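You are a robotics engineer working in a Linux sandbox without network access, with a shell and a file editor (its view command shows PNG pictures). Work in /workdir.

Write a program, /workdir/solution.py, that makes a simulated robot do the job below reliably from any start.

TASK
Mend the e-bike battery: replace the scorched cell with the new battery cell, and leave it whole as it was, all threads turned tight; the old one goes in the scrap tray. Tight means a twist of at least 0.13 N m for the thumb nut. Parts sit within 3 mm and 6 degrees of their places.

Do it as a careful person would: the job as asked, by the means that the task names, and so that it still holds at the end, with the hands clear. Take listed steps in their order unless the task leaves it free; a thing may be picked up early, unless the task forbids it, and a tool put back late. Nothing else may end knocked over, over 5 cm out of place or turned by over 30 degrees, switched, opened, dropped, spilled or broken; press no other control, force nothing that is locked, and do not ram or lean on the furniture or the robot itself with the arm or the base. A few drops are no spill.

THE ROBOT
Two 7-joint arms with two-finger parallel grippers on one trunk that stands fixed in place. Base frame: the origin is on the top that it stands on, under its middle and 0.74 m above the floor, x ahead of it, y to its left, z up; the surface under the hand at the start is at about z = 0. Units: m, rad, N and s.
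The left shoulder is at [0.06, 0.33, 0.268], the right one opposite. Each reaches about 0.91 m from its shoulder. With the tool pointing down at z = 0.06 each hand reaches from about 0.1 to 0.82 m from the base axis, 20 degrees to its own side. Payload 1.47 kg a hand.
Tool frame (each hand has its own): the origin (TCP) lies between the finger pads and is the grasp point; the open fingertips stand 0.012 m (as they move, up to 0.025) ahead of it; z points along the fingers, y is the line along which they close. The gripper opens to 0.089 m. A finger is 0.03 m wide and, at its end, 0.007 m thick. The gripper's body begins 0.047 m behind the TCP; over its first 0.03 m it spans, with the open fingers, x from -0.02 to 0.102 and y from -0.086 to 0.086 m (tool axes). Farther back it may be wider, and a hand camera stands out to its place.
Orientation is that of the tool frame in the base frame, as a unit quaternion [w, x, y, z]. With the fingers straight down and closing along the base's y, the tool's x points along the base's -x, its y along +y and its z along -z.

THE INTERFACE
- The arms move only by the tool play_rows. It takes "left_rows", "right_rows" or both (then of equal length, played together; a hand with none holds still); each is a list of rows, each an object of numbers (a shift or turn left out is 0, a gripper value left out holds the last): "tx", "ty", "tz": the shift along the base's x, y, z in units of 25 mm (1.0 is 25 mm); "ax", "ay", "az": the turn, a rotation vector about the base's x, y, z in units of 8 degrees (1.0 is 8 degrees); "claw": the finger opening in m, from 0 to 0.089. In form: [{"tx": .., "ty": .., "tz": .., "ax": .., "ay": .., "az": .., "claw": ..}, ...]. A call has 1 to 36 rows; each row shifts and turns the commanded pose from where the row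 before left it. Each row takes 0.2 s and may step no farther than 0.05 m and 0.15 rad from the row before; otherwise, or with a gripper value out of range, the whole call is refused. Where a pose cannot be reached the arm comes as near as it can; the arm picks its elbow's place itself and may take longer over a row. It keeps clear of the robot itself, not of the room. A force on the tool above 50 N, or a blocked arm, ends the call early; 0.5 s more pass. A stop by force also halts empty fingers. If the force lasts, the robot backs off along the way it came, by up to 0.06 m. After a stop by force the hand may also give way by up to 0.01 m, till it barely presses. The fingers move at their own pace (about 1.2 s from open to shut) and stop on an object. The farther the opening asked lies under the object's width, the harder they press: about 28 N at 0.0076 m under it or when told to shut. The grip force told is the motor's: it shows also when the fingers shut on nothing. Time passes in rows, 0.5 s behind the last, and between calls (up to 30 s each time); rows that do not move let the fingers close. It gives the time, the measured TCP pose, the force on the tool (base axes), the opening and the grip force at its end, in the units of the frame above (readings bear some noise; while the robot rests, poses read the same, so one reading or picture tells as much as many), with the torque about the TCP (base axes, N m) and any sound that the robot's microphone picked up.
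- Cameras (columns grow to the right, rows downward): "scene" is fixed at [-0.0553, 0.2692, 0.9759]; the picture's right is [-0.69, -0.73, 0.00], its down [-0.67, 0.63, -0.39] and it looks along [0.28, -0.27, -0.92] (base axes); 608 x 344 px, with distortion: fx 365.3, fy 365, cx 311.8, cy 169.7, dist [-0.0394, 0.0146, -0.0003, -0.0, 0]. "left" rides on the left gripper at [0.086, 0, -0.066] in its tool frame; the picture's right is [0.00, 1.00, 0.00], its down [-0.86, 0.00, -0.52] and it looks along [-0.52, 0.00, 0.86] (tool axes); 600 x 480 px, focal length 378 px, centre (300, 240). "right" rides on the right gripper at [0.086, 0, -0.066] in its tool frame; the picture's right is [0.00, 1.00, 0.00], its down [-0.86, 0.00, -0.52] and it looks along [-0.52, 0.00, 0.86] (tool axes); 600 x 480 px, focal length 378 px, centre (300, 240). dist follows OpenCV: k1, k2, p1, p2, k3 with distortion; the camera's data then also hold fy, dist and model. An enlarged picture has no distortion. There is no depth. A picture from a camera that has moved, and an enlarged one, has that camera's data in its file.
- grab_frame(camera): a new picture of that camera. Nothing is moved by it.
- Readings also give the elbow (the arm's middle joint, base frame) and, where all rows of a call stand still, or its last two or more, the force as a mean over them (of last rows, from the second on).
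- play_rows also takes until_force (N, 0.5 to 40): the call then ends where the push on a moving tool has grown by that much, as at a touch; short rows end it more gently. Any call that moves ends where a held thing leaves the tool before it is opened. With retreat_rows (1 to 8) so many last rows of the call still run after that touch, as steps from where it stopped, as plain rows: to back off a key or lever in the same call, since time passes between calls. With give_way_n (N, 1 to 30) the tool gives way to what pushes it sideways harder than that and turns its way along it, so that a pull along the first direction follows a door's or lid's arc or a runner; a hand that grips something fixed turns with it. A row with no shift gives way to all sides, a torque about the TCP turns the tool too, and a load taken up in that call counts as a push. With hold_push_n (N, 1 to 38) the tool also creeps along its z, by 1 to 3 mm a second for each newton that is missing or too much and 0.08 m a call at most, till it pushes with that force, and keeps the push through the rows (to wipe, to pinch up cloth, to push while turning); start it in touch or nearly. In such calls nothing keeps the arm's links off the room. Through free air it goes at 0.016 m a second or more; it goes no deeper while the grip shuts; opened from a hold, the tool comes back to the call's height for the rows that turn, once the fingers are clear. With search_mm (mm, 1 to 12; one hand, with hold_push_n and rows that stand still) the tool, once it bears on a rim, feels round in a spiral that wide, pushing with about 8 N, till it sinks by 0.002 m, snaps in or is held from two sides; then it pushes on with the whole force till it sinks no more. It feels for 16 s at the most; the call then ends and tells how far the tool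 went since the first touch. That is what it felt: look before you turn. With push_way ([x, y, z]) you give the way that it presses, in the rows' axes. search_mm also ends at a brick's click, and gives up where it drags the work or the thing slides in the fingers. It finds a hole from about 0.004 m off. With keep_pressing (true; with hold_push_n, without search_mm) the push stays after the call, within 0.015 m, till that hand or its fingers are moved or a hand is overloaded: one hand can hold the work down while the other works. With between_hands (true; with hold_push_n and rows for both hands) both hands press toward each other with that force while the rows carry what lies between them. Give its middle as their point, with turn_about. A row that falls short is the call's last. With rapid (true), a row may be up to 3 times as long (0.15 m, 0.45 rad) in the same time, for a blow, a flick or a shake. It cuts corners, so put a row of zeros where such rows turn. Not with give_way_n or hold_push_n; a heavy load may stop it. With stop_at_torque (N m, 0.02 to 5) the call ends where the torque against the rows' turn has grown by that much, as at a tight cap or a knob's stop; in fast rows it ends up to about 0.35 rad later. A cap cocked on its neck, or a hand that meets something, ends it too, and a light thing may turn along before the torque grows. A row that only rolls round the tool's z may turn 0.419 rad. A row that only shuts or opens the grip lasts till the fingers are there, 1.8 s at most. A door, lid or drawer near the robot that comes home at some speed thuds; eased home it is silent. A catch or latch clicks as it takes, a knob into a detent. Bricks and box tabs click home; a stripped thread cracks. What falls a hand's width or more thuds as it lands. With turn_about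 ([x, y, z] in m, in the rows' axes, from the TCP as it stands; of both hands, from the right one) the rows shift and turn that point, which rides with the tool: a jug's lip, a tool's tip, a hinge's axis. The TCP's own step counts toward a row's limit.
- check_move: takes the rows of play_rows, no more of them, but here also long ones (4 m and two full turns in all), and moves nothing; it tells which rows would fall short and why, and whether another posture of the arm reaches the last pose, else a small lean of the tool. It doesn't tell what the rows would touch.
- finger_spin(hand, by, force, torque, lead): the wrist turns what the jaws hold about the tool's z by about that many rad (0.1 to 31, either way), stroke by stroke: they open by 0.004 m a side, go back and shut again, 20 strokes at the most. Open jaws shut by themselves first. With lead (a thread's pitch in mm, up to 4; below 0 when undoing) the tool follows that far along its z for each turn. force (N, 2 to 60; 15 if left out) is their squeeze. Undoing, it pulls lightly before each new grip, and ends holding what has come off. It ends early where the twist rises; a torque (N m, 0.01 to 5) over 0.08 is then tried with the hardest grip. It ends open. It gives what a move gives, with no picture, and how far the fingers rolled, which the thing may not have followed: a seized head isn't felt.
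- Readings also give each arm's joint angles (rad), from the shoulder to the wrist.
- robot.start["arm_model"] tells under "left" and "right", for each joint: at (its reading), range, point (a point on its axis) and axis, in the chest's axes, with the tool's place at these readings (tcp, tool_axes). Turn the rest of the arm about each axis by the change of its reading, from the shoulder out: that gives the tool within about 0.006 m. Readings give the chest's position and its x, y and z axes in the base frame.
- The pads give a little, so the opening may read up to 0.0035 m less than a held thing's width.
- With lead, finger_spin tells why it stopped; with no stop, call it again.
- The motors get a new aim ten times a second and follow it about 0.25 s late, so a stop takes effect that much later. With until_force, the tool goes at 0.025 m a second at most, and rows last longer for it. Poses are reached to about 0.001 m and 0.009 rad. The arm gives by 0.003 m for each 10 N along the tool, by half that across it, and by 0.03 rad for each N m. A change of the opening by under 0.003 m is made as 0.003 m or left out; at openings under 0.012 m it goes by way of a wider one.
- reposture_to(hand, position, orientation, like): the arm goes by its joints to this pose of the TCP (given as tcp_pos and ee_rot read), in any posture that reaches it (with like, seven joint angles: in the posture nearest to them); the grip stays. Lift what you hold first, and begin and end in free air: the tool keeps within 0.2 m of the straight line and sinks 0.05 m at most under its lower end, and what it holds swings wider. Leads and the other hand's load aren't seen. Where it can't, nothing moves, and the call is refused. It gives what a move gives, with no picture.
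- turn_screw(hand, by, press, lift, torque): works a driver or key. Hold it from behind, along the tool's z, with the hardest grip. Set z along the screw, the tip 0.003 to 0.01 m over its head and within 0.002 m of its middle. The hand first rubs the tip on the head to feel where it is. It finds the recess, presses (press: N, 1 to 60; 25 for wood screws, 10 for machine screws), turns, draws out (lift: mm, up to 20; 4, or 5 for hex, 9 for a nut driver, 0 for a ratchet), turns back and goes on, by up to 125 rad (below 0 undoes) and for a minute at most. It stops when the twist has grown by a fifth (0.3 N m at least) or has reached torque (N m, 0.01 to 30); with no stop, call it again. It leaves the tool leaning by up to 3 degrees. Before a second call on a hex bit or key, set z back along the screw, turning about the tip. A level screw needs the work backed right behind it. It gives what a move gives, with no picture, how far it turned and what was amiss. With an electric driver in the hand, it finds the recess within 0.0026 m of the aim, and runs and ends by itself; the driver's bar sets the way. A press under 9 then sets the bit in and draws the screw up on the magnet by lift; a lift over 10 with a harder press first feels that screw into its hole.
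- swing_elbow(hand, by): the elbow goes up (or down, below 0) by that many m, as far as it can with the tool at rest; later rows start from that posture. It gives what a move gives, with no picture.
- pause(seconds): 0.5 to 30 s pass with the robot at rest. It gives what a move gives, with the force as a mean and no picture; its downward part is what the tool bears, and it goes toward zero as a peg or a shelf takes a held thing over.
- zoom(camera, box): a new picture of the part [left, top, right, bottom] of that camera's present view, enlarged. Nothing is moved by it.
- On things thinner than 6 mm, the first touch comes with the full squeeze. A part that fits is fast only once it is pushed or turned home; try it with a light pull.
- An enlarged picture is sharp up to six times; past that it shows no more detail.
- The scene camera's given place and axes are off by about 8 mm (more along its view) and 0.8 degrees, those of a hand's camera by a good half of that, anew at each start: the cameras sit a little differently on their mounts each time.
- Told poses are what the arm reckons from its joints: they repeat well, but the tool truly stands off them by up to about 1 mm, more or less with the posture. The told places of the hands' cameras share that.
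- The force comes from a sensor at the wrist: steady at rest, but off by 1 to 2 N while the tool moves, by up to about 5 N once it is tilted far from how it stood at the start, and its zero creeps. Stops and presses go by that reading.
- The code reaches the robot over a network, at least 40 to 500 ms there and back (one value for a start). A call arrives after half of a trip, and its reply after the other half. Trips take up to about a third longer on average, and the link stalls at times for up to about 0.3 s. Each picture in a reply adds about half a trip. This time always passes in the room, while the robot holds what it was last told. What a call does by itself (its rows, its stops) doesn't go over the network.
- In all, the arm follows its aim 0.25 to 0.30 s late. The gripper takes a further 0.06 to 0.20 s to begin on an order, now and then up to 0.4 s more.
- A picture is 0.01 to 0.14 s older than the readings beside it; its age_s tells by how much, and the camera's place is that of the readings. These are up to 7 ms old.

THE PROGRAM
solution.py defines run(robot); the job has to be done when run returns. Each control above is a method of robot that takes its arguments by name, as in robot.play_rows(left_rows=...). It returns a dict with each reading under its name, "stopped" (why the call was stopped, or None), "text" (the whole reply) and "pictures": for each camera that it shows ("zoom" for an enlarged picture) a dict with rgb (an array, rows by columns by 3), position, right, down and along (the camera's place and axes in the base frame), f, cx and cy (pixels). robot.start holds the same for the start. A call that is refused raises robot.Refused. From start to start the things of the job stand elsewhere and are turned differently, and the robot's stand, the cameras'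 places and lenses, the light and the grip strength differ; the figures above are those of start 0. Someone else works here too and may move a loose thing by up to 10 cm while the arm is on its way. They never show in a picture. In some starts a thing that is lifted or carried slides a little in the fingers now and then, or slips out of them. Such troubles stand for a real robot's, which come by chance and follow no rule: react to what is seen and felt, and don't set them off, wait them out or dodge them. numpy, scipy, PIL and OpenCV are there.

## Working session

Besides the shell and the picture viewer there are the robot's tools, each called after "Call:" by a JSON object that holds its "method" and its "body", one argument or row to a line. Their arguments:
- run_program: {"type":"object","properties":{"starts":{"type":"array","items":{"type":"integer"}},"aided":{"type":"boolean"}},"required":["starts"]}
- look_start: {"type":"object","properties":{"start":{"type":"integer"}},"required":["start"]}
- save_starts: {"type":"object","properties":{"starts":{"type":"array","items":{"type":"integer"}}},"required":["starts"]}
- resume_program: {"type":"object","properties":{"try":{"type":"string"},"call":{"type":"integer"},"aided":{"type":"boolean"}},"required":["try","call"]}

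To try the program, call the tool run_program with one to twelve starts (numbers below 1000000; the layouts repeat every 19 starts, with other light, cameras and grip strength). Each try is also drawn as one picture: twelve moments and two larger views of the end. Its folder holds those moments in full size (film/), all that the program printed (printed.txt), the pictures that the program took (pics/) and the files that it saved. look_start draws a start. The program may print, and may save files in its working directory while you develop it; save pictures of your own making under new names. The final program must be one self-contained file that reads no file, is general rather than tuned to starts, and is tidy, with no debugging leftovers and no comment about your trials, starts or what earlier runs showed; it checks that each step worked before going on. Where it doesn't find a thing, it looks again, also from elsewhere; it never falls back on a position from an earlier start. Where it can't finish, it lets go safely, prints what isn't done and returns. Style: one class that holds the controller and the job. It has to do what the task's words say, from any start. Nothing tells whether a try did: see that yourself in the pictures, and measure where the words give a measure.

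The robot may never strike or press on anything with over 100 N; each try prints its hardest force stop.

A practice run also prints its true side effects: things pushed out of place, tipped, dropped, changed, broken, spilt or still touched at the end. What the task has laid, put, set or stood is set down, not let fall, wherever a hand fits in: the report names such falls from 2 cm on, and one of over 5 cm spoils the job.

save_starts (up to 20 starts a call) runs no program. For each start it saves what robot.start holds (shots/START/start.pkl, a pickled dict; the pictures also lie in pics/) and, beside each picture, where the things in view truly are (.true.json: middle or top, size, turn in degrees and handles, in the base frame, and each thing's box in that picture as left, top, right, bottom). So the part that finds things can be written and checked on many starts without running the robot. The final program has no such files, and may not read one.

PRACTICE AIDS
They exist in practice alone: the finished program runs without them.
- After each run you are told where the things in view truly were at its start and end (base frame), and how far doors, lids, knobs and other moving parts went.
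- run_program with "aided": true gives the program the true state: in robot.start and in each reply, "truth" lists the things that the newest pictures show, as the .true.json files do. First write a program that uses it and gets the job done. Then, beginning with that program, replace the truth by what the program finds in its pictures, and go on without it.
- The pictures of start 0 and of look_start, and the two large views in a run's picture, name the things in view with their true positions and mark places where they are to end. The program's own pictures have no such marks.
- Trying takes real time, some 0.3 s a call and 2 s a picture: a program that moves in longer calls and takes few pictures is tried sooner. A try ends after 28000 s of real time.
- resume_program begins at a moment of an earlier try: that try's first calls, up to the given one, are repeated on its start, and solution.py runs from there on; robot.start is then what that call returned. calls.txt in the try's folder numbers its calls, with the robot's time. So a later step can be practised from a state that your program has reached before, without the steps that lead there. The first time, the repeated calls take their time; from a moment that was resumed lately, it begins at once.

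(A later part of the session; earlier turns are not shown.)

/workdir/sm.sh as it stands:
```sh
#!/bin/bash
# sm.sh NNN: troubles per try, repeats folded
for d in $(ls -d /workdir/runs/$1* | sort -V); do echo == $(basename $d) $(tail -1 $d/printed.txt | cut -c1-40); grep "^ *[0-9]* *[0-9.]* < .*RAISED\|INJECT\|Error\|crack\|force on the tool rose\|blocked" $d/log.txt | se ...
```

Call:
{"method": "run_program", "body": {
  "starts": [198,202,211,213,214,229,233,245,246,248,327,329],
  "aided": true
}}

```text
start 198: the program ran to its end; ended at 831 s after 391 calls; force stops 0; side effects: none; picture: runs/063_start198/film.png
truly, at the start (base frame, m): battery cell middle [0.442, 0.303, 0.035], turned 10.0 degrees; battery cover middle [0.275, 0.08, 0.06], turned -90.0 degrees; pack scrap top [0.257, -0.247, 0.004], turned -81.0 degrees; battery leaflet middle [0.483, 0.001, 0.133], turned -92.0 degrees; scrap tray middle [0.257, -0.247, 0.013], turned -81.0 degrees; cell block middle [0.275, 0.41, 0.011], turned -90.0 degrees
truly, at the end (base frame, m): battery cell middle [0.275, 0.092, 0.043], turned 101.0 degrees; battery cover middle [0.275, 0.08, 0.06], turned -90.0 degrees; scorched cell middle [0.257, -0.247, 0.039], turned -157.0 degrees; pack scrap top [0.257, -0.247, 0.004], turned -81.0 degrees; scrap tray middle [0.257, -0.247, 0.013], turned -81.0 degrees
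The battery is mended.

start 202: the program ran to its end; ended at 680 s after 371 calls; force stops 0; side effects: none; picture: runs/063_start202/film.png
truly, at the start (base frame, m): battery cell middle [0.026, 0.244, 0.035], turned 63.0 degrees; battery cover middle [0.225, 0.13, 0.06], turned -90.0 degrees; pack scrap top [0.147, -0.187, 0.004], turned -54.0 degrees; battery leaflet middle [0.508, 0.011, 0.133], turned -101.0 degrees; cell block middle [0.225, 0.46, 0.011], turned -90.0 degrees
truly, at the end (base frame, m): 
Stopped because the old cell does not lie as it did. Not done: put the scorched cell in the scrap tray; fit the new cell; put the bar back on; put the second nut back on; put the first nut back on; put the cover back on

start 211: the program ran to its end; ended at 802 s after 412 calls; force stops 0; side effects: none; picture: runs/063_start211/film.png
truly, at the start (base frame, m): battery cell middle [0.12, -0.036, 0.035], turned -122.0 degrees; battery cover middle [0.275, 0.03, 0.06], turned -90.0 degrees; pack scrap top [0.164, -0.206, 0.004], turned -72.0 degrees; battery leaflet middle [0.512, -0.03, 0.133], turned -79.0 degrees; scrap tray middle [0.164, -0.206, 0.013], turned -72.0 degrees; cell block middle [0.275, 0.36, 0.011], turned -90.0 degrees
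truly, at the end (base frame, m): battery cover middle [0.275, 0.03, 0.06], turned -90.0 degrees; scorched cell middle [0.165, -0.206, 0.039], turned -130.0 degrees; pack scrap top [0.164, -0.206, 0.004], turned -72.0 degrees; battery leaflet middle [0.512, -0.03, 0.133], turned -79.0 degrees; scrap tray middle [0.164, -0.206, 0.013], turned -72.0 degrees
The battery is mended.

start 213: the program ran to its end; ended at 589 s after 304 calls; force stops 0; side effects: none; picture: runs/063_start213/film.png
truly, at the start (base frame, m): battery cell middle [0.4, 0.373, 0.035], turned 24.0 degrees; battery cover middle [0.225, 0.18, 0.06], turned -90.0 degrees; pack scrap top [0.341, -0.077, 0.004], turned -94.0 degrees; battery leaflet middle [0.507, 0.091, 0.133], turned -92.0 degrees; scrap tray middle [0.341, -0.077, 0.013], turned -94.0 degrees; cell block middle [0.225, 0.51, 0.011], turned -90.0 degrees
truly, at the end (base frame, m): 
Stopped because the bar sits askew in the hand. Not done: put the bar back on; put the second nut back on; put the first nut back on; put the cover back on

start 214: the program ran to its end; ended at 925 s after 508 calls; force stops 0; side effects: none; picture: runs/063_start214/film.png
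truly, at the start (base frame, m): battery cell middle [0.366, 0.053, 0.035], turned 165.0 degrees; battery cover middle [0.275, 0.18, 0.06], turned -90.0 degrees; pack scrap top [0.294, -0.145, 0.004], turned -90.0 degrees; battery leaflet middle [0.556, 0.299, 0.133], turned -71.0 degrees; scrap tray middle [0.294, -0.145, 0.013], turned -90.0 degrees; cell block middle [0.275, 0.51, 0.011], turned -90.0 degrees
truly, at the end (base frame, m): battery cover middle [0.275, 0.18, 0.06], turned -90.0 degrees; scorched cell middle [0.293, -0.144, 0.039], turned -136.0 degrees; pack scrap top [0.294, -0.145, 0.004], turned -90.0 degrees; scrap tray middle [0.294, -0.145, 0.013], turned -90.0 degrees
The battery is mended.

start 229: the program ran to its end; ended at 1052 s after 579 calls; force stops 0; side effects: none; picture: runs/063_start229/film.png
truly, at the start (base frame, m): battery cell middle [0.413, 0.312, 0.035], turned 170.0 degrees; battery cover middle [0.275, 0.03, 0.06], turned -90.0 degrees; pack scrap top [0.148, -0.179, 0.004], turned -97.0 degrees; battery leaflet middle [0.585, 0.021, 0.133], turned -100.0 degrees; scrap tray middle [0.148, -0.179, 0.013], turned -97.0 degrees
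truly, at the end (base frame, m): battery cell middle [0.275, 0.042, 0.043], turned 23.0 degrees; battery cover middle [0.275, 0.03, 0.06], turned -90.0 degrees; scorched cell middle [0.148, -0.181, 0.039], turned -111.0 degrees; pack scrap top [0.148, -0.179, 0.004], turned -97.0 degrees
The battery is mended.

start 233: the program ran to its end; ended at 900 s after 471 calls; force stops 0; side effects: none; picture: runs/063_start233/film.png
truly, at the start (base frame, m): battery cell middle [0.366, 0.053, 0.035], turned 165.0 degrees; battery cover middle [0.275, 0.18, 0.06], turned -90.0 degrees; pack scrap top [0.294, -0.145, 0.004], turned -90.0 degrees; battery leaflet middle [0.556, 0.299, 0.133], turned -71.0 degrees; cell block middle [0.275, 0.51, 0.011], turned -90.0 degrees; scrap tray middle [0.294, -0.145, 0.013], turned -90.0 degrees
truly, at the end (base frame, m): battery cover middle [0.275, 0.18, 0.06], turned -90.0 degrees; scorched cell middle [0.295, -0.145, 0.039], turned 5.0 degrees; pack scrap top [0.294, -0.145, 0.004], turned -90.0 degrees; scrap tray middle [0.294, -0.145, 0.013], turned -90.0 degrees
The battery is mended.

start 245: the program ran to its end; ended at 848 s after 392 calls; force stops 0; side effects: none; picture: runs/063_start245/film.png
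truly, at the start (base frame, m): battery cell middle [0.188, 0.028, 0.035], turned 70.0 degrees; battery cover middle [0.275, 0.03, 0.06], turned -90.0 degrees; pack scrap top [0.159, -0.239, 0.004], turned -96.0 degrees; battery leaflet middle [0.583, -0.027, 0.133], turned -100.0 degrees; cell block middle [0.275, 0.36, 0.011], turned -90.0 degrees; scrap tray middle [0.159, -0.239, 0.013], turned -96.0 degrees
truly, at the end (base frame, m): battery cell middle [0.275, 0.042, 0.043], turned 45.0 degrees; battery cover middle [0.275, 0.03, 0.06], turned -90.0 degrees; scorched cell middle [0.165, -0.232, 0.039], turned -130.0 degrees; pack scrap top [0.159, -0.239, 0.004], turned -96.0 degrees; scrap tray middle [0.159, -0.239, 0.013], turned -96.0 degrees
The battery is mended.

start 246: the program ran to its end; ended at 752 s after 358 calls; force stops 0; side effects: none; picture: runs/063_start246/film.png
truly, at the start (base frame, m): battery cell middle [0.232, 0.197, 0.035], turned 17.0 degrees; battery cover middle [0.175, 0.03, 0.06], turned -90.0 degrees; pack scrap top [0.299, -0.229, 0.004], turned -51.0 degrees; battery leaflet middle [0.505, 0.107, 0.133], turned -93.0 degrees; scrap tray middle [0.299, -0.229, 0.013], turned -51.0 degrees
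truly, at the end (base frame, m): battery cell middle [0.175, 0.042, 0.043], turned 18.0 degrees; battery cover middle [0.175, 0.03, 0.06], turned -90.0 degrees; scorched cell middle [0.3, -0.228, 0.039], turned -157.0 degrees; pack scrap top [0.299, -0.229, 0.004], turned -51.0 degrees; scrap tray middle [0.299, -0.229, 0.013], turned -51.0 degrees
The battery is mended.

start 248: the program ran to its end; ended at 787 s after 374 calls; force stops 0; side effects: none; picture: runs/063_start248/film.png
truly, at the start (base frame, m): battery cell middle [0.413, 0.312, 0.035], turned 170.0 degrees; battery cover middle [0.275, 0.03, 0.06], turned -90.0 degrees; pack scrap top [0.148, -0.179, 0.004], turned -97.0 degrees; battery leaflet middle [0.585, 0.021, 0.133], turned -100.0 degrees; scrap tray middle [0.148, -0.179, 0.013], turned -97.0 degrees
truly, at the end (base frame, m): battery cell middle [0.275, 0.042, 0.043], turned 142.0 degrees; battery cover middle [0.275, 0.03, 0.06], turned -90.0 degrees; scorched cell middle [0.148, -0.179, 0.039], turned -120.0 degrees; pack scrap top [0.148, -0.179, 0.004], turned -97.0 degrees
The battery is mended.

start 327: the program ran to its end; ended at 1010 s after 477 calls; force stops 0; side effects: none; picture: runs/063_start327/film.png
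truly, at the start (base frame, m): battery cell middle [0.4, 0.372, 0.035], turned 24.0 degrees; battery cover middle [0.225, 0.18, 0.06], turned -90.0 degrees; pack scrap top [0.341, -0.077, 0.004], turned -94.0 degrees; battery leaflet middle [0.507, 0.091, 0.133], turned -92.0 degrees; cell block middle [0.225, 0.51, 0.011], turned -90.0 degrees; scrap tray middle [0.341, -0.077, 0.013], turned -94.0 degrees
truly, at the end (base frame, m): battery cell middle [0.225, 0.192, 0.043], turned -7.0 degrees; battery cover middle [0.225, 0.18, 0.06], turned -90.0 degrees; scorched cell middle [0.343, -0.078, 0.039], turned -108.0 degrees; pack scrap top [0.341, -0.077, 0.004], turned -94.0 degrees
The battery is mended.

start 329: the program ran to its end; ended at 920 s after 410 calls; force stops 0; side effects: none; picture: runs/063_start329/film.png
truly, at the start (base frame, m): battery cell middle [0.073, 0.436, 0.035], turned -61.0 degrees; battery cover middle [0.225, 0.18, 0.06], turned -90.0 degrees; pack scrap top [0.165, -0.137, 0.004], turned -108.0 degrees; battery leaflet middle [0.509, 0.139, 0.133], turned -107.0 degrees; cell block middle [0.225, 0.51, 0.011], turned -90.0 degrees; scrap tray middle [0.165, -0.137, 0.013], turned -108.0 degrees
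truly, at the end (base frame, m): battery cell middle [0.225, 0.192, 0.043], turned 28.0 degrees; battery cell middle [0.225, 0.096, 0.043], turned -90.0 degrees; battery cell middle [0.225, 0.072, 0.043], turned -90.0 degrees; contact rail middle [0.225, 0.181, 0.083], turned -90.0 degrees; thumb nut middle [0.225, 0.317, 0.094], turned -21.0 degrees; battery cover middle [0.225, 0.18, 0.06], turned -90.0 degrees; scorched cell middle [0.164, -0.136, 0.039], turned -118.0 degrees; pack scrap top [0.165, -0.137, 0.004], turned -108.0 degrees
The battery is mended.
```

```bash
cd /workdir && ./sm.sh 063; grep -l leant runs/063*/log.txt; wc -l src/*.py
```

```text
== 063_start198 The battery is mended.
161 the bar slipped x2
== 063_start202 Stopped because the old cell does not li
86 the first nut slipped; 173 the old cell slipped; 190 the old cell does not lie as it did; 298 the old cell is not in the tray; 312 the old cell does not lie as it did x3
== 063_start211 The battery is mended.
227 the fingers met something on the way to the bar
== 063_start213 Stopped because the bar sits askew in th
161 the bar slipped x2; 253 the bar sits askew in the hand x3
== 063_start214 The battery is mended.
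242 the second nut slipped
== 063_start229 The battery is mended.
201 the new cell slipped x3; 369 the new cell cannot be brought to its place; 531 the cover slipped
== 063_start233 The battery is mended.
90 the first nut slipped; 172 the old cell slipped; 212 the old cell does not stay in sight; 390 the first nut slipped
== 063_start245 The battery is mended.
== 063_start246 The battery is mended.
== 063_start248 The battery is mended.
343 the cover has slid in the fingers
== 063_start327 The battery is mended.
208 the new cell slipped x2; 349 the second nut slipped
== 063_start329 The battery is mended.
50 the right hand was stopped on its way; 53 the cover slipped
  169 src/a_head.py
  216 src/b_motion.py
  262 src/c_vision.py
  425 src/d_plan.py
  390 src/e_handle.py
  159 src/f_job.py
   13 src/y_flip.py
  130 src/z_dev.py
 1764 total
```

```bash
cd /workdir && cat lg.sh sm.sh build.sh; cat src/a_head.py src/b_motion.py
```

```text
#!/bin/bash
# lg.sh run from to [width]: log without plain moves; runs of check lines are folded
f=$(ls -d /workdir/runs/$1 | head -1)/log.txt
awk -v n=${2:-34} -v m=${3:-99999} '($1>=n && $1<=m) || !($1 ~ /^[0-9]+$/)' $f | grep -v ' play .*J \[[-0-9.,]*\] $' | grep -v '> approach\|> work_with\|  repo \|TRUTH battery cell\|< fit \|comes_off = False\|> let_go\|> find\|< put = True\|< pick = True\|< seat =' | sed 's/  */ /g; s/\[ /[/g; s/ \]/]/g; s/ (right hand)//; s/the force on the tool changed by as much.*/touch/; s/the torque grew by.*/torque/; s/ hand would fall short: row [0-9, ]*(/ /' | awk '/check:/{c++; if(c==1) print; next} {if(c>1) print "   ..." c " checks"; c=0; print} END{if(c>1) print "   ..." c " checks"}' | cut -c1-${4:-200}
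#!/bin/bash
# sm.sh NNN: troubles per try, repeats folded
for d in $(ls -d /workdir/runs/$1* | sort -V); do echo == $(basename $d) $(tail -1 $d/printed.txt | cut -c1-40); grep "^ *[0-9]* *[0-9.]* < .*RAISED\|INJECT\|Error\|crack\|force on the tool rose\|blocked" $d/log.txt | sed 's/  */ /g; s/ play .*!!/ !!/; s/ < [a-z_]* RAISED//; s/ out of the fingers//' | cut -d' ' -f2,4- | cut -c1-110 | awk '{k=$0; sub(/^[0-9]+ /,"",k); if(k==l){c++} else {if(l!="") printf "%s%s; ", p, (c>1?" x" c:""); p=$0; l=k; c=1}} END{if(l!="") print p (c>1?" x" c:"")}' | cut -c1-${2:-700}; done
#!/bin/bash
cd /workdir/src
cat a_head.py b_motion.py c_vision.py d_plan.py e_handle.py f_job.py > ../final.py
if [ "$1" = final ]; then cp ../final.py ../solution.py; else cat ../final.py z_dev.py $2 > ../solution.py; fi
cat ../final.py z_dev.py > ../devsol.py
cd ..; python -c "import ast;ast.parse(open('solution.py').read())"; wc -l final.py
"""Mend the e-bike battery: swap its scorched cell for the new one and close it up again.

A pose is an array [x, y, z, yaw, tilt] in metres and degrees. For a thing it gives its middle; tilt 0
is upright. For a hand it gives the TCP; tilt 0 is fingers down, with the camera looking toward yaw,
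and a tilt above 0 swings the fingers to the camera's side.
"""
import contextlib
import functools
import itertools

import cv2
import numpy as np
from scipy import ndimage
from scipy.optimize import least_squares
from scipy.spatial.transform import Rotation

# The things: size, colour, grip point over the middle, TCP behind the grip point, finger opening, and how far
# a grip may lean and lie aside of the middle.
ASIDES = (0, 0.005, 0.009, 0.012)
CELL = dict(size=(0.021, 0.021, 0.07), rise=0.023, behind=0.012, opening=0.042, lean=45, asides=ASIDES,
            round=True)
NUT = dict(size=(0.02, 0.02, 0.012), colour='brass', rise=0.0, behind=0.0215, opening=0.04, lean=30, asides=ASIDES,
           round=True)
STUD = dict(size=(0.01, 0.01, 0.098), round=True)
THINGS = {
    'cover': dict(size=(0.313, 0.056, 0.092), colour='grey', rise=0.024, behind=0.0, opening=0.089, lean=15,
                  asides=(0, 0.04, 0.08), round=False),
    'bar': dict(size=(0.293, 0.024, 0.0085), colour='orange', rise=0.0, behind=0.0232, opening=0.045, lean=15,
                asides=(0, 0.04, 0.08, 0.12), round=False),
    'first nut': NUT, 'second nut': NUT,
    'new cell': dict(CELL, colour='green'), 'old cell': dict(CELL, colour='brown'),
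    'tray': dict(size=(0.11, 0.085, 0.026), colour='red', round=False),
    'base': dict(size=(0.35, 0.056, 0.024), round=False),
    'row': dict(size=(0.24, 0.022, 0.078), round=False),
    'first stud': STUD, 'second stud': STUD,
}
# The battery: where its parts sit (along its axis, height of their middle) and its small measures.
SEATS = {'cover': (0.0, 0.06), 'bar': (0.0, 0.0823), 'first nut': (0.137, 0.093), 'second nut': (-0.137, 0.093)}
FIXTURES = {'base': (0.0, 0.012), 'row': (0.0, 0.039), 'first stud': (0.137, 0.049), 'second stud': (-0.137, 0.049)}
CELL_SITES, CELL_HEIGHT, RED_END = (np.arange(10) - 4.5) * 0.024, 0.043, 0.014
PLATES, PLATE_SIZE = (np.arange(5) - 2) * 0.048, (0.036, 0.0105, 0.0)
THREAD_PITCH, THREAD_LENGTH, TRAY_FLOOR, TIPPED = 0.0008, 0.0045, 0.004, 47
# The hand camera in the tool frame, and the points of an open finger that bound it in the picture.
LENS_PLACE = {'left': (0.0864, 0.0, -0.0669), 'right': (0.0864, 0.0, -0.0663)}
LENS_AXES = np.array([[0.0, -0.85605, -0.5169], [1.0, 0.0, 0.0], [0.0, -0.5169, 0.85605]])
PAD_EDGE, FINGER_END = np.array([-0.0189, 0.0444, 0.007]), np.array([0.0146, 0.051, 0.012])
# The box in the tool frame that the end of the forearm fills when the wrist is bent backward.
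FOREARM_END = ((-0.15, -0.05), (-0.05, 0.05), (-0.295, -0.22))
# The map of the table, the height above which the hands move freely, and where they look from.
MAP_CORNER, MAP_STEP, MAP_SHAPE = np.array([-0.2, -0.75]), 0.005, (200, 320)
TRAVEL_HEIGHT, CLUTTER_TOP, SAFE_HEIGHT, WALL = 0.14, 0.29, 0.36, 1.0
NODE, YAWS = 4, np.arange(-495, 136, 15)
WRIST, SHOULDER, POST, TURN, WIDE, GIVE = 0.27, 0.268, 0.04, 7.0, 0.089, 0.0005
PLAIN_POSTURE, RESTING_POSTURE = (0, -0.5, 0, 2.1, 0, 1.5, 0), (1.75, -0.1, -2.1, 0.9, 0, 2.25, 0)
LOOKOUTS = {
    'left': ((0.38, 0.33, 0), (0.27, 0.1, 0), (0.42, 0.2, 25), (0.41, 0.35, 50), (0.27, 0.45, 10)),
    'right': ((0.38, -0.3, 0), (0.41, -0.36, 50), (0.42, -0.15, 45), (0.4, 0.05, 25), (0.3, 0.17, 25),
              (0.22, 0.02, 0), (0.27, -0.12, 0)),
}
MORE_LOOKOUTS = {
    'left': ((0.15, 0.06, 0), (0.35, 0.05, 50), (0.3, 0.44, 50), (0.33, 0.22, 0), (0.42, 0.42, 0)),
    'right': ((0.1, -0.07, 45), (0.17, 0.08, 45), (0.32, 0.08, 50), (0.42, -0.2, 0), (0.4, -0.42, 15)),
}
# Grips on a lying cell: those that can stand it up, others across it, and those by its ends. Each kind gives the
# hand's turns from the cell's yaw with its tilts, the grip points in the cell's frame, and the finger opening.
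LYING_GRIPS = (
    (((180, 45), (180, 60), (0, -35)), ((0, 0, 0.02),), 0.032),
    ([(turn, tilt) for tilt in (0, 15, -15, 30, 45) for turn in (0, 180)], [(0, 0, z) for z in (0.02, 0, -0.02)], 0.032),
    ([(turn, tilt) for tilt in (0, 15, -15, 30, 45) for turn in (90, -90)], [(0, y, 0) for y in (0, 0.013, -0.013)], WIDE),
)


def pose(place, yaw=0.0, tilt=0.0):
    return np.array([*place[:3], yaw, tilt], float)


def shifted(start, by=(0, 0, 0), yaw=0.0):
    return start + pose(by, yaw)


def raised(start, by):
    return shifted(start, (0, 0, by))


def axes(of):
    """A thing's axes, as columns."""
    yaw, tilt = np.radians(of[3:5])
    return cv2.Rodrigues(np.array([0, 0, yaw]))[0] @ cv2.Rodrigues(np.array([0, tilt, 0]))[0]


def tool_axes(of):
    return axes(of) * [-1, 1, -1]


def backed(tool, by):
    """A tool pose drawn back along its fingers."""
    return shifted(tool, -by * tool_axes(tool)[:, 2])


def withdrawn(tool, by):
    """A tool pose drawn back from a thing that it has let go; a hand that leans far back goes straight up."""
    return raised(tool, by) if tool[4] > 40 else backed(tool, by)


def placed(points, at):
    return points @ axes(at).T + at[:3]


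def wrap(degrees, span=360):
    return (degrees + span / 2) % span - span / 2


def bearing(vector):
    return np.degrees(np.arctan2(vector[1], vector[0]))


def apart(one, other):
    return np.linalg.norm(one[:2] - other[:2])


def ramp(value, zero, one):
    return np.clip((value - zero) / (one - zero), 0, 1)


def map_cells(points):
    cells = ((points - MAP_CORNER) / MAP_STEP).round().astype(int).clip(0, np.subtract(MAP_SHAPE, 1))
    return cells[..., 0], cells[..., 1]


def node_at(tool):
    return (np.abs(YAWS - tool[3]).argmin(), *np.array(map_cells(tool[:2] + NODE * MAP_STEP / 2)) // NODE)


def box(spans, spacing=1.0):
    """Points that fill a box given by its three (from, to) spans; by default only its corners."""
    ticks = [np.linspace(low, high, int(np.ceil(abs(high - low) / spacing)) + 1) for low, high in spans]
    return np.array(list(itertools.product(*ticks)))


def block(size, spacing=1.0):
    return box([(-side / 2, side / 2) for side in size], spacing)


def filled(boxes):
    return np.concatenate([box(spans, 0.012) for spans in boxes])


def fingertip(width):
    """How far the fingertips stand ahead of the TCP at an opening."""
    return 0.025 - 0.013 * (max(width - 0.02, 0) / 0.069) ** 2


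def finger_depth(width, tilt):
    """How far the lowest corner of a finger lies under the TCP."""
    return fingertip(width) * np.cos(np.radians(tilt)) + 0.015 * np.sin(np.radians(abs(tilt)))


def hand_boxes(width):
    """The boxes in the tool frame that hold the fingers at this opening, and those of the rest of the hand."""
    tip, half = fingertip(width), width / 2
    links = ((0.009, tip - 0.02, tip), (0.016, tip - 0.045, tip - 0.02), (0.028, tip - 0.065, tip - 0.045),
             (0.047, -0.1, tip - 0.065))
    fingers = [((-0.017, 0.017), (side * half, side * (half + thick)), (back, front))
               for side in (-1, 1) for thick, back, front in links]
    body = [((-0.028, 0.028), (-0.054, 0.054), (-0.13, -0.047)), ((0.028, 0.105), (-0.02, 0.02), (-0.1, -0.047)),
            ((-0.057, -0.028), (-0.02, 0.02), (-0.13, -0.085)), ((-0.045, 0.045), (-0.045, 0.045), (-0.25, -0.13))]
    return fingers, body


class BatteryMender:
    """Controller and job. One hand works at a time; a step that goes wrong raises RuntimeError."""

    def __init__(self, robot):
        self.robot = robot
        self.reading = robot.start
        self.posts = {hand: np.array(robot.start['arm_model'][hand]['point'][0][:2]) for hand in LENS_PLACE}
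        self.hand = self.aim = self.aim_axes = self.held = None
        self.lens_error = {hand: np.zeros(6) for hand in LENS_PLACE}
        self.table_tone = {}
        self.grid = MAP_CORNER + MAP_STEP * np.moveaxis(np.indices(MAP_SHAPE), 0, -1)
        self.heights = np.full(MAP_SHAPE, CLUTTER_TOP, np.float32)
        self.places, self.seats, self.strokes = {}, {}, {}
        self.lost, self.fallen, self.spent = [], set(), []
        self.battery = self.site = None

    # ---- Moving the working hand ----

    def call(self, control, **arguments):
        try:
            reply = getattr(self.robot, control)(**arguments)
        except self.robot.Refused as refusal:
            raise RuntimeError(f'{control} was refused: {refusal}') from None
        if 'left_tcp_pos' in reply:
            self.reading = reply
        return reply

    def sensed(self, what):
        return np.array(self.reading[f'{self.hand}_{what}'])

    def radial_yaw(self, tool):
        """The yaw at which the wrist stands in the middle of its range."""
        return bearing(backed(tool, WRIST)[:2] - self.posts[self.hand]) - 180

    def unwound(self, tool):
        middle = self.radial_yaw(tool)
        return pose(tool, middle + wrap(tool[3] - middle), tool[4])

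    def follow(self, view=None, trail=None):
        """Take the measured pose, from the readings or more finely from a view, as the commanded one.

        The whole turns in its yaw are those of the nearest pose of the trail that the hand was sent along.
        """
        if view:
            place, matrix = view['tcp'], view['tool']
        else:
            place, matrix = self.sensed('tcp_pos'), Rotation.from_quat(np.roll(self.sensed('ee_rot'), -1)).as_matrix()
        near = min(trail or [self.aim],
                   key=lambda tool: np.linalg.norm(tool[:3] - place) + 0.1 * np.linalg.norm(tool_axes(tool) - matrix))
        yaw = near[3] + wrap(bearing(matrix[:, 1]) - 90 - near[3])
        fingers = matrix[:, 2] @ tool_axes(pose(place, yaw))
        self.aim, self.aim_axes = pose(place, yaw, bearing(fingers[[2, 0]])), matrix

    @staticmethod
    def between(start, goal, step, turn):
        span = goal - start
        count = int(np.ceil(max(1, np.linalg.norm(span[:3]) / step - 0.1, np.linalg.norm(span[3:]) / turn - 0.02)))
        return [start + span * (k + 1) / count for k in range(count)]

    def along(self, corners, step, turn):
        return corners[:1] + [tool for leg in zip(corners, corners[1:]) for tool in self.between(*leg, step, turn)]

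    def rows(self, path, step, turn):
        """Rows through the poses of a path; a plain number in it is a finger opening, None a short rest."""
        rows, here, here_axes = [], self.aim, self.aim_axes
        for goal in path:
            if not isinstance(goal, np.ndarray):
                rows.append({} if goal is None else {'claw': goal})
                continue
            for there in self.between(here, goal, step, turn):
                there_axes = tool_axes(there)
                spin = np.degrees(Rotation.from_matrix(there_axes @ here_axes.T).as_rotvec())
                values = np.r_[(there - here)[:3] / 0.025, spin / 8].round(5).tolist()
                rows.append(dict(zip(('tx', 'ty', 'tz', 'ax', 'ay', 'az'), values)))
                here, here_axes = there, there_axes
        return rows

    def pace(self):
        return 0.025 if self.held else 0.04

    def move(self, *path, step=None, turn=TURN, slack=0.012, **guard):
        """Follow a path and check the outcome. Tells whether it ran to its end, which a guard may prevent."""
        rows = self.rows(path, step or self.pace(), turn)
        corners = [self.aim, *(goal for goal in path if isinstance(goal, np.ndarray))]
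        if corners[1:]:
            self.aim, self.aim_axes = corners[-1], tool_axes(corners[-1])
        for first in range(0, len(rows), 36):
            reply = self.call('play_rows', **{self.hand + '_rows': rows[first:first + 36]}, **guard)
            stopped, cut_short = reply['stopped'], 'out of reach' in reply['text']
            if stopped or cut_short:
                break
        if not stopped and self.lag() > 0.004:
            self.call('pause', seconds=0.5)
        short = self.lag() > slack
        if stopped or cut_short or self.lag() > 0.004 and np.linalg.norm(self.sensed('force')) < 7:
            self.follow(trail=self.along(corners, 0.05, 20))
        self.check_load()
        if stopped and not guard:
            raise RuntimeError(f'the {self.hand} hand was stopped on its way')
        if short and not stopped:
            raise RuntimeError(f'the {self.hand} arm fell short')
        return not stopped

    def lag(self):
        return np.linalg.norm(self.sensed('tcp_pos') - self.aim[:3])

    def touch_down(self, goal, force=3.0):
        """Sink toward a pose till the hand feels a touch. Tells how far above the pose it came to rest."""
        self.move(raised(goal, -0.018), step=0.004, until_force=force)
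        return self.aim[2] - goal[2]

    def feel_for_hole(self):
        """Feel round till the held part sinks into its seat, then stop leaning on it."""
        self.move(*[None] * 3, slack=1, hold_push_n=8, search_mm=5, push_way=[0, 0, -1])
        self.follow()
        relaxed, self.aim = self.aim, shifted(self.aim, -GIVE * self.sensed('force') * (not self.reading['stopped']))
        self.move(relaxed)

    def check_load(self):
        if self.held and self.sensed('grip_width') < 0.6 * self.held['width']:
            name, self.places[self.held['name']] = self.held['name'], self.load_pose()
            self.held = None
            self.lost.append(name)
            self.fallen.add(name)
            raise RuntimeError(f'the {name} slipped out of the fingers')

    def load_pose(self):
        middle, twist = self.aim[:3] + tool_axes(self.aim) @ self.held['offset'], self.held['twist']
        return pose(middle, self.aim[3] + twist, -90 if twist else self.aim[4] - self.held['tilt'])

    def tool_for(self, place):
        """The tool pose that brings the held thing to a place."""
        tool = pose(place, place[3] - self.held['twist'], place[4] + self.held['tilt'])
        return shifted(tool, -tool_axes(tool) @ self.held['offset'])

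    def solved(self, joints, tool):
        """The joint angles that bring the hand to a pose near by with the least change, as the arm does it."""
        model = self.robot.start['arm_model'][self.hand]
        for _ in range(2):
            turn, shift, links = np.eye(3), np.array([0, 0, SHOULDER]), []
            for point, axis, angle in zip(model['point'], model['axis'], joints - model['at']):
                point, axis = turn @ point + shift, turn @ axis
                step = cv2.Rodrigues(axis * angle)[0]
                turn, shift = step @ turn, step @ (shift - point) + point
                links.append((point, axis))
            points, spindles = np.moveaxis(np.array(links), 1, 0)
            place, spin = turn @ model['tcp'] + shift, tool_axes(tool) @ model['tool_axes'] @ turn.T
            jacobian = np.hstack([np.cross(spindles, place - points), spindles]).T
            joints = joints + np.linalg.pinv(jacobian, 0.01) @ np.r_[tool[:3] - place, cv2.Rodrigues(spin)[0].ravel()]
        return joints

    def reposture(self, tool, joints):
        """Go to a pose in the posture nearest to some joint angles. Tells whether the arm found a way."""
        try:
            self.call('reposture_to', hand=self.hand, position=tool[:3].tolist(), like=list(map(float, joints)),
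                      orientation=np.roll(Rotation.from_matrix(tool_axes(tool)).as_quat(), 1).tolist())
        except RuntimeError:
            return False
        self.aim, self.aim_axes = tool, tool_axes(tool)
        return True

    def take_posture(self, tool, joints):
        self.must(any(self.reposture(raised(tool, up), joints) for up in (0, 0.02, 0.04)),
                  f'the {self.hand} arm finds no way into its posture')

    def ease_elbow(self, path):
        """Swing the elbow beforehand if it would drift far to one side along a path. Tells whether it was swung."""
        tools = self.along([self.aim, *path], 0.05, 20)[1:]

        def sway(joints):
            return max(abs(later[2]) for later in itertools.accumulate(tools, self.solved, initial=joints))

        joints, best = self.sensed('joint angles'), []
        least = sway(joints) - 0.3
        for side in (-1, 1) if least > 0.6 else ():
            steps = [joints]
            while len(steps) < 7:
                steps.append(self.solved(steps[-1] + 0.6 * side * np.eye(7)[2], self.aim))
                worst = sway(steps[-1]) + 0.04 * len(steps)
                if worst < least and abs(steps[-1][6]) < 3.05:
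                    best, least = steps[1:], worst
        for joints in best:
            if not self.reposture(self.aim, joints):
                break
        self.check_load()
        return bool(best)

    def stand_ready(self):
        """Lift the hand clear and bring the arm into its plain posture, elbow up."""
        ready = pose((*(self.posts[self.hand] + [0.32, 0]), SAFE_HEIGHT), -180)
        if self.aim[2] < CLUTTER_TOP:
            self.approach([[ready]])
        if self.aim[2] < SAFE_HEIGHT - 0.01:
            self.move(raised(self.aim, SAFE_HEIGHT - self.aim[2]), slack=0.1)
        self.take_posture(raised(ready, 0.02), PLAIN_POSTURE)

    def get_set(self, opening):
        """Before taking a thing: undo any swing of the elbow or flip of the wrist, and open the fingers."""
        _, _, elbow, _, forearm, wrist, _ = self.sensed('joint angles')
        if abs(elbow) > 1.0 or abs(forearm) > 1.8 or wrist < 0.1:
            self.stand_ready()
        self.move(opening)

    def work_with(self, hand):
        """Change hands. The left arm rests high, with the bulge of its shoulder turned away from the battery."""
        if hand == self.hand:
            return
        if self.hand:
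            self.stand_ready()
        if self.hand == 'left':
            self.take_posture(pose((*(self.posts['left'] + [0.348, 0.127]), 0.56), -160), RESTING_POSTURE)
        self.hand = hand
        self.follow(trail=[np.zeros(5)])
        self.aim = self.unwound(self.aim)
        self.stand_ready()
```

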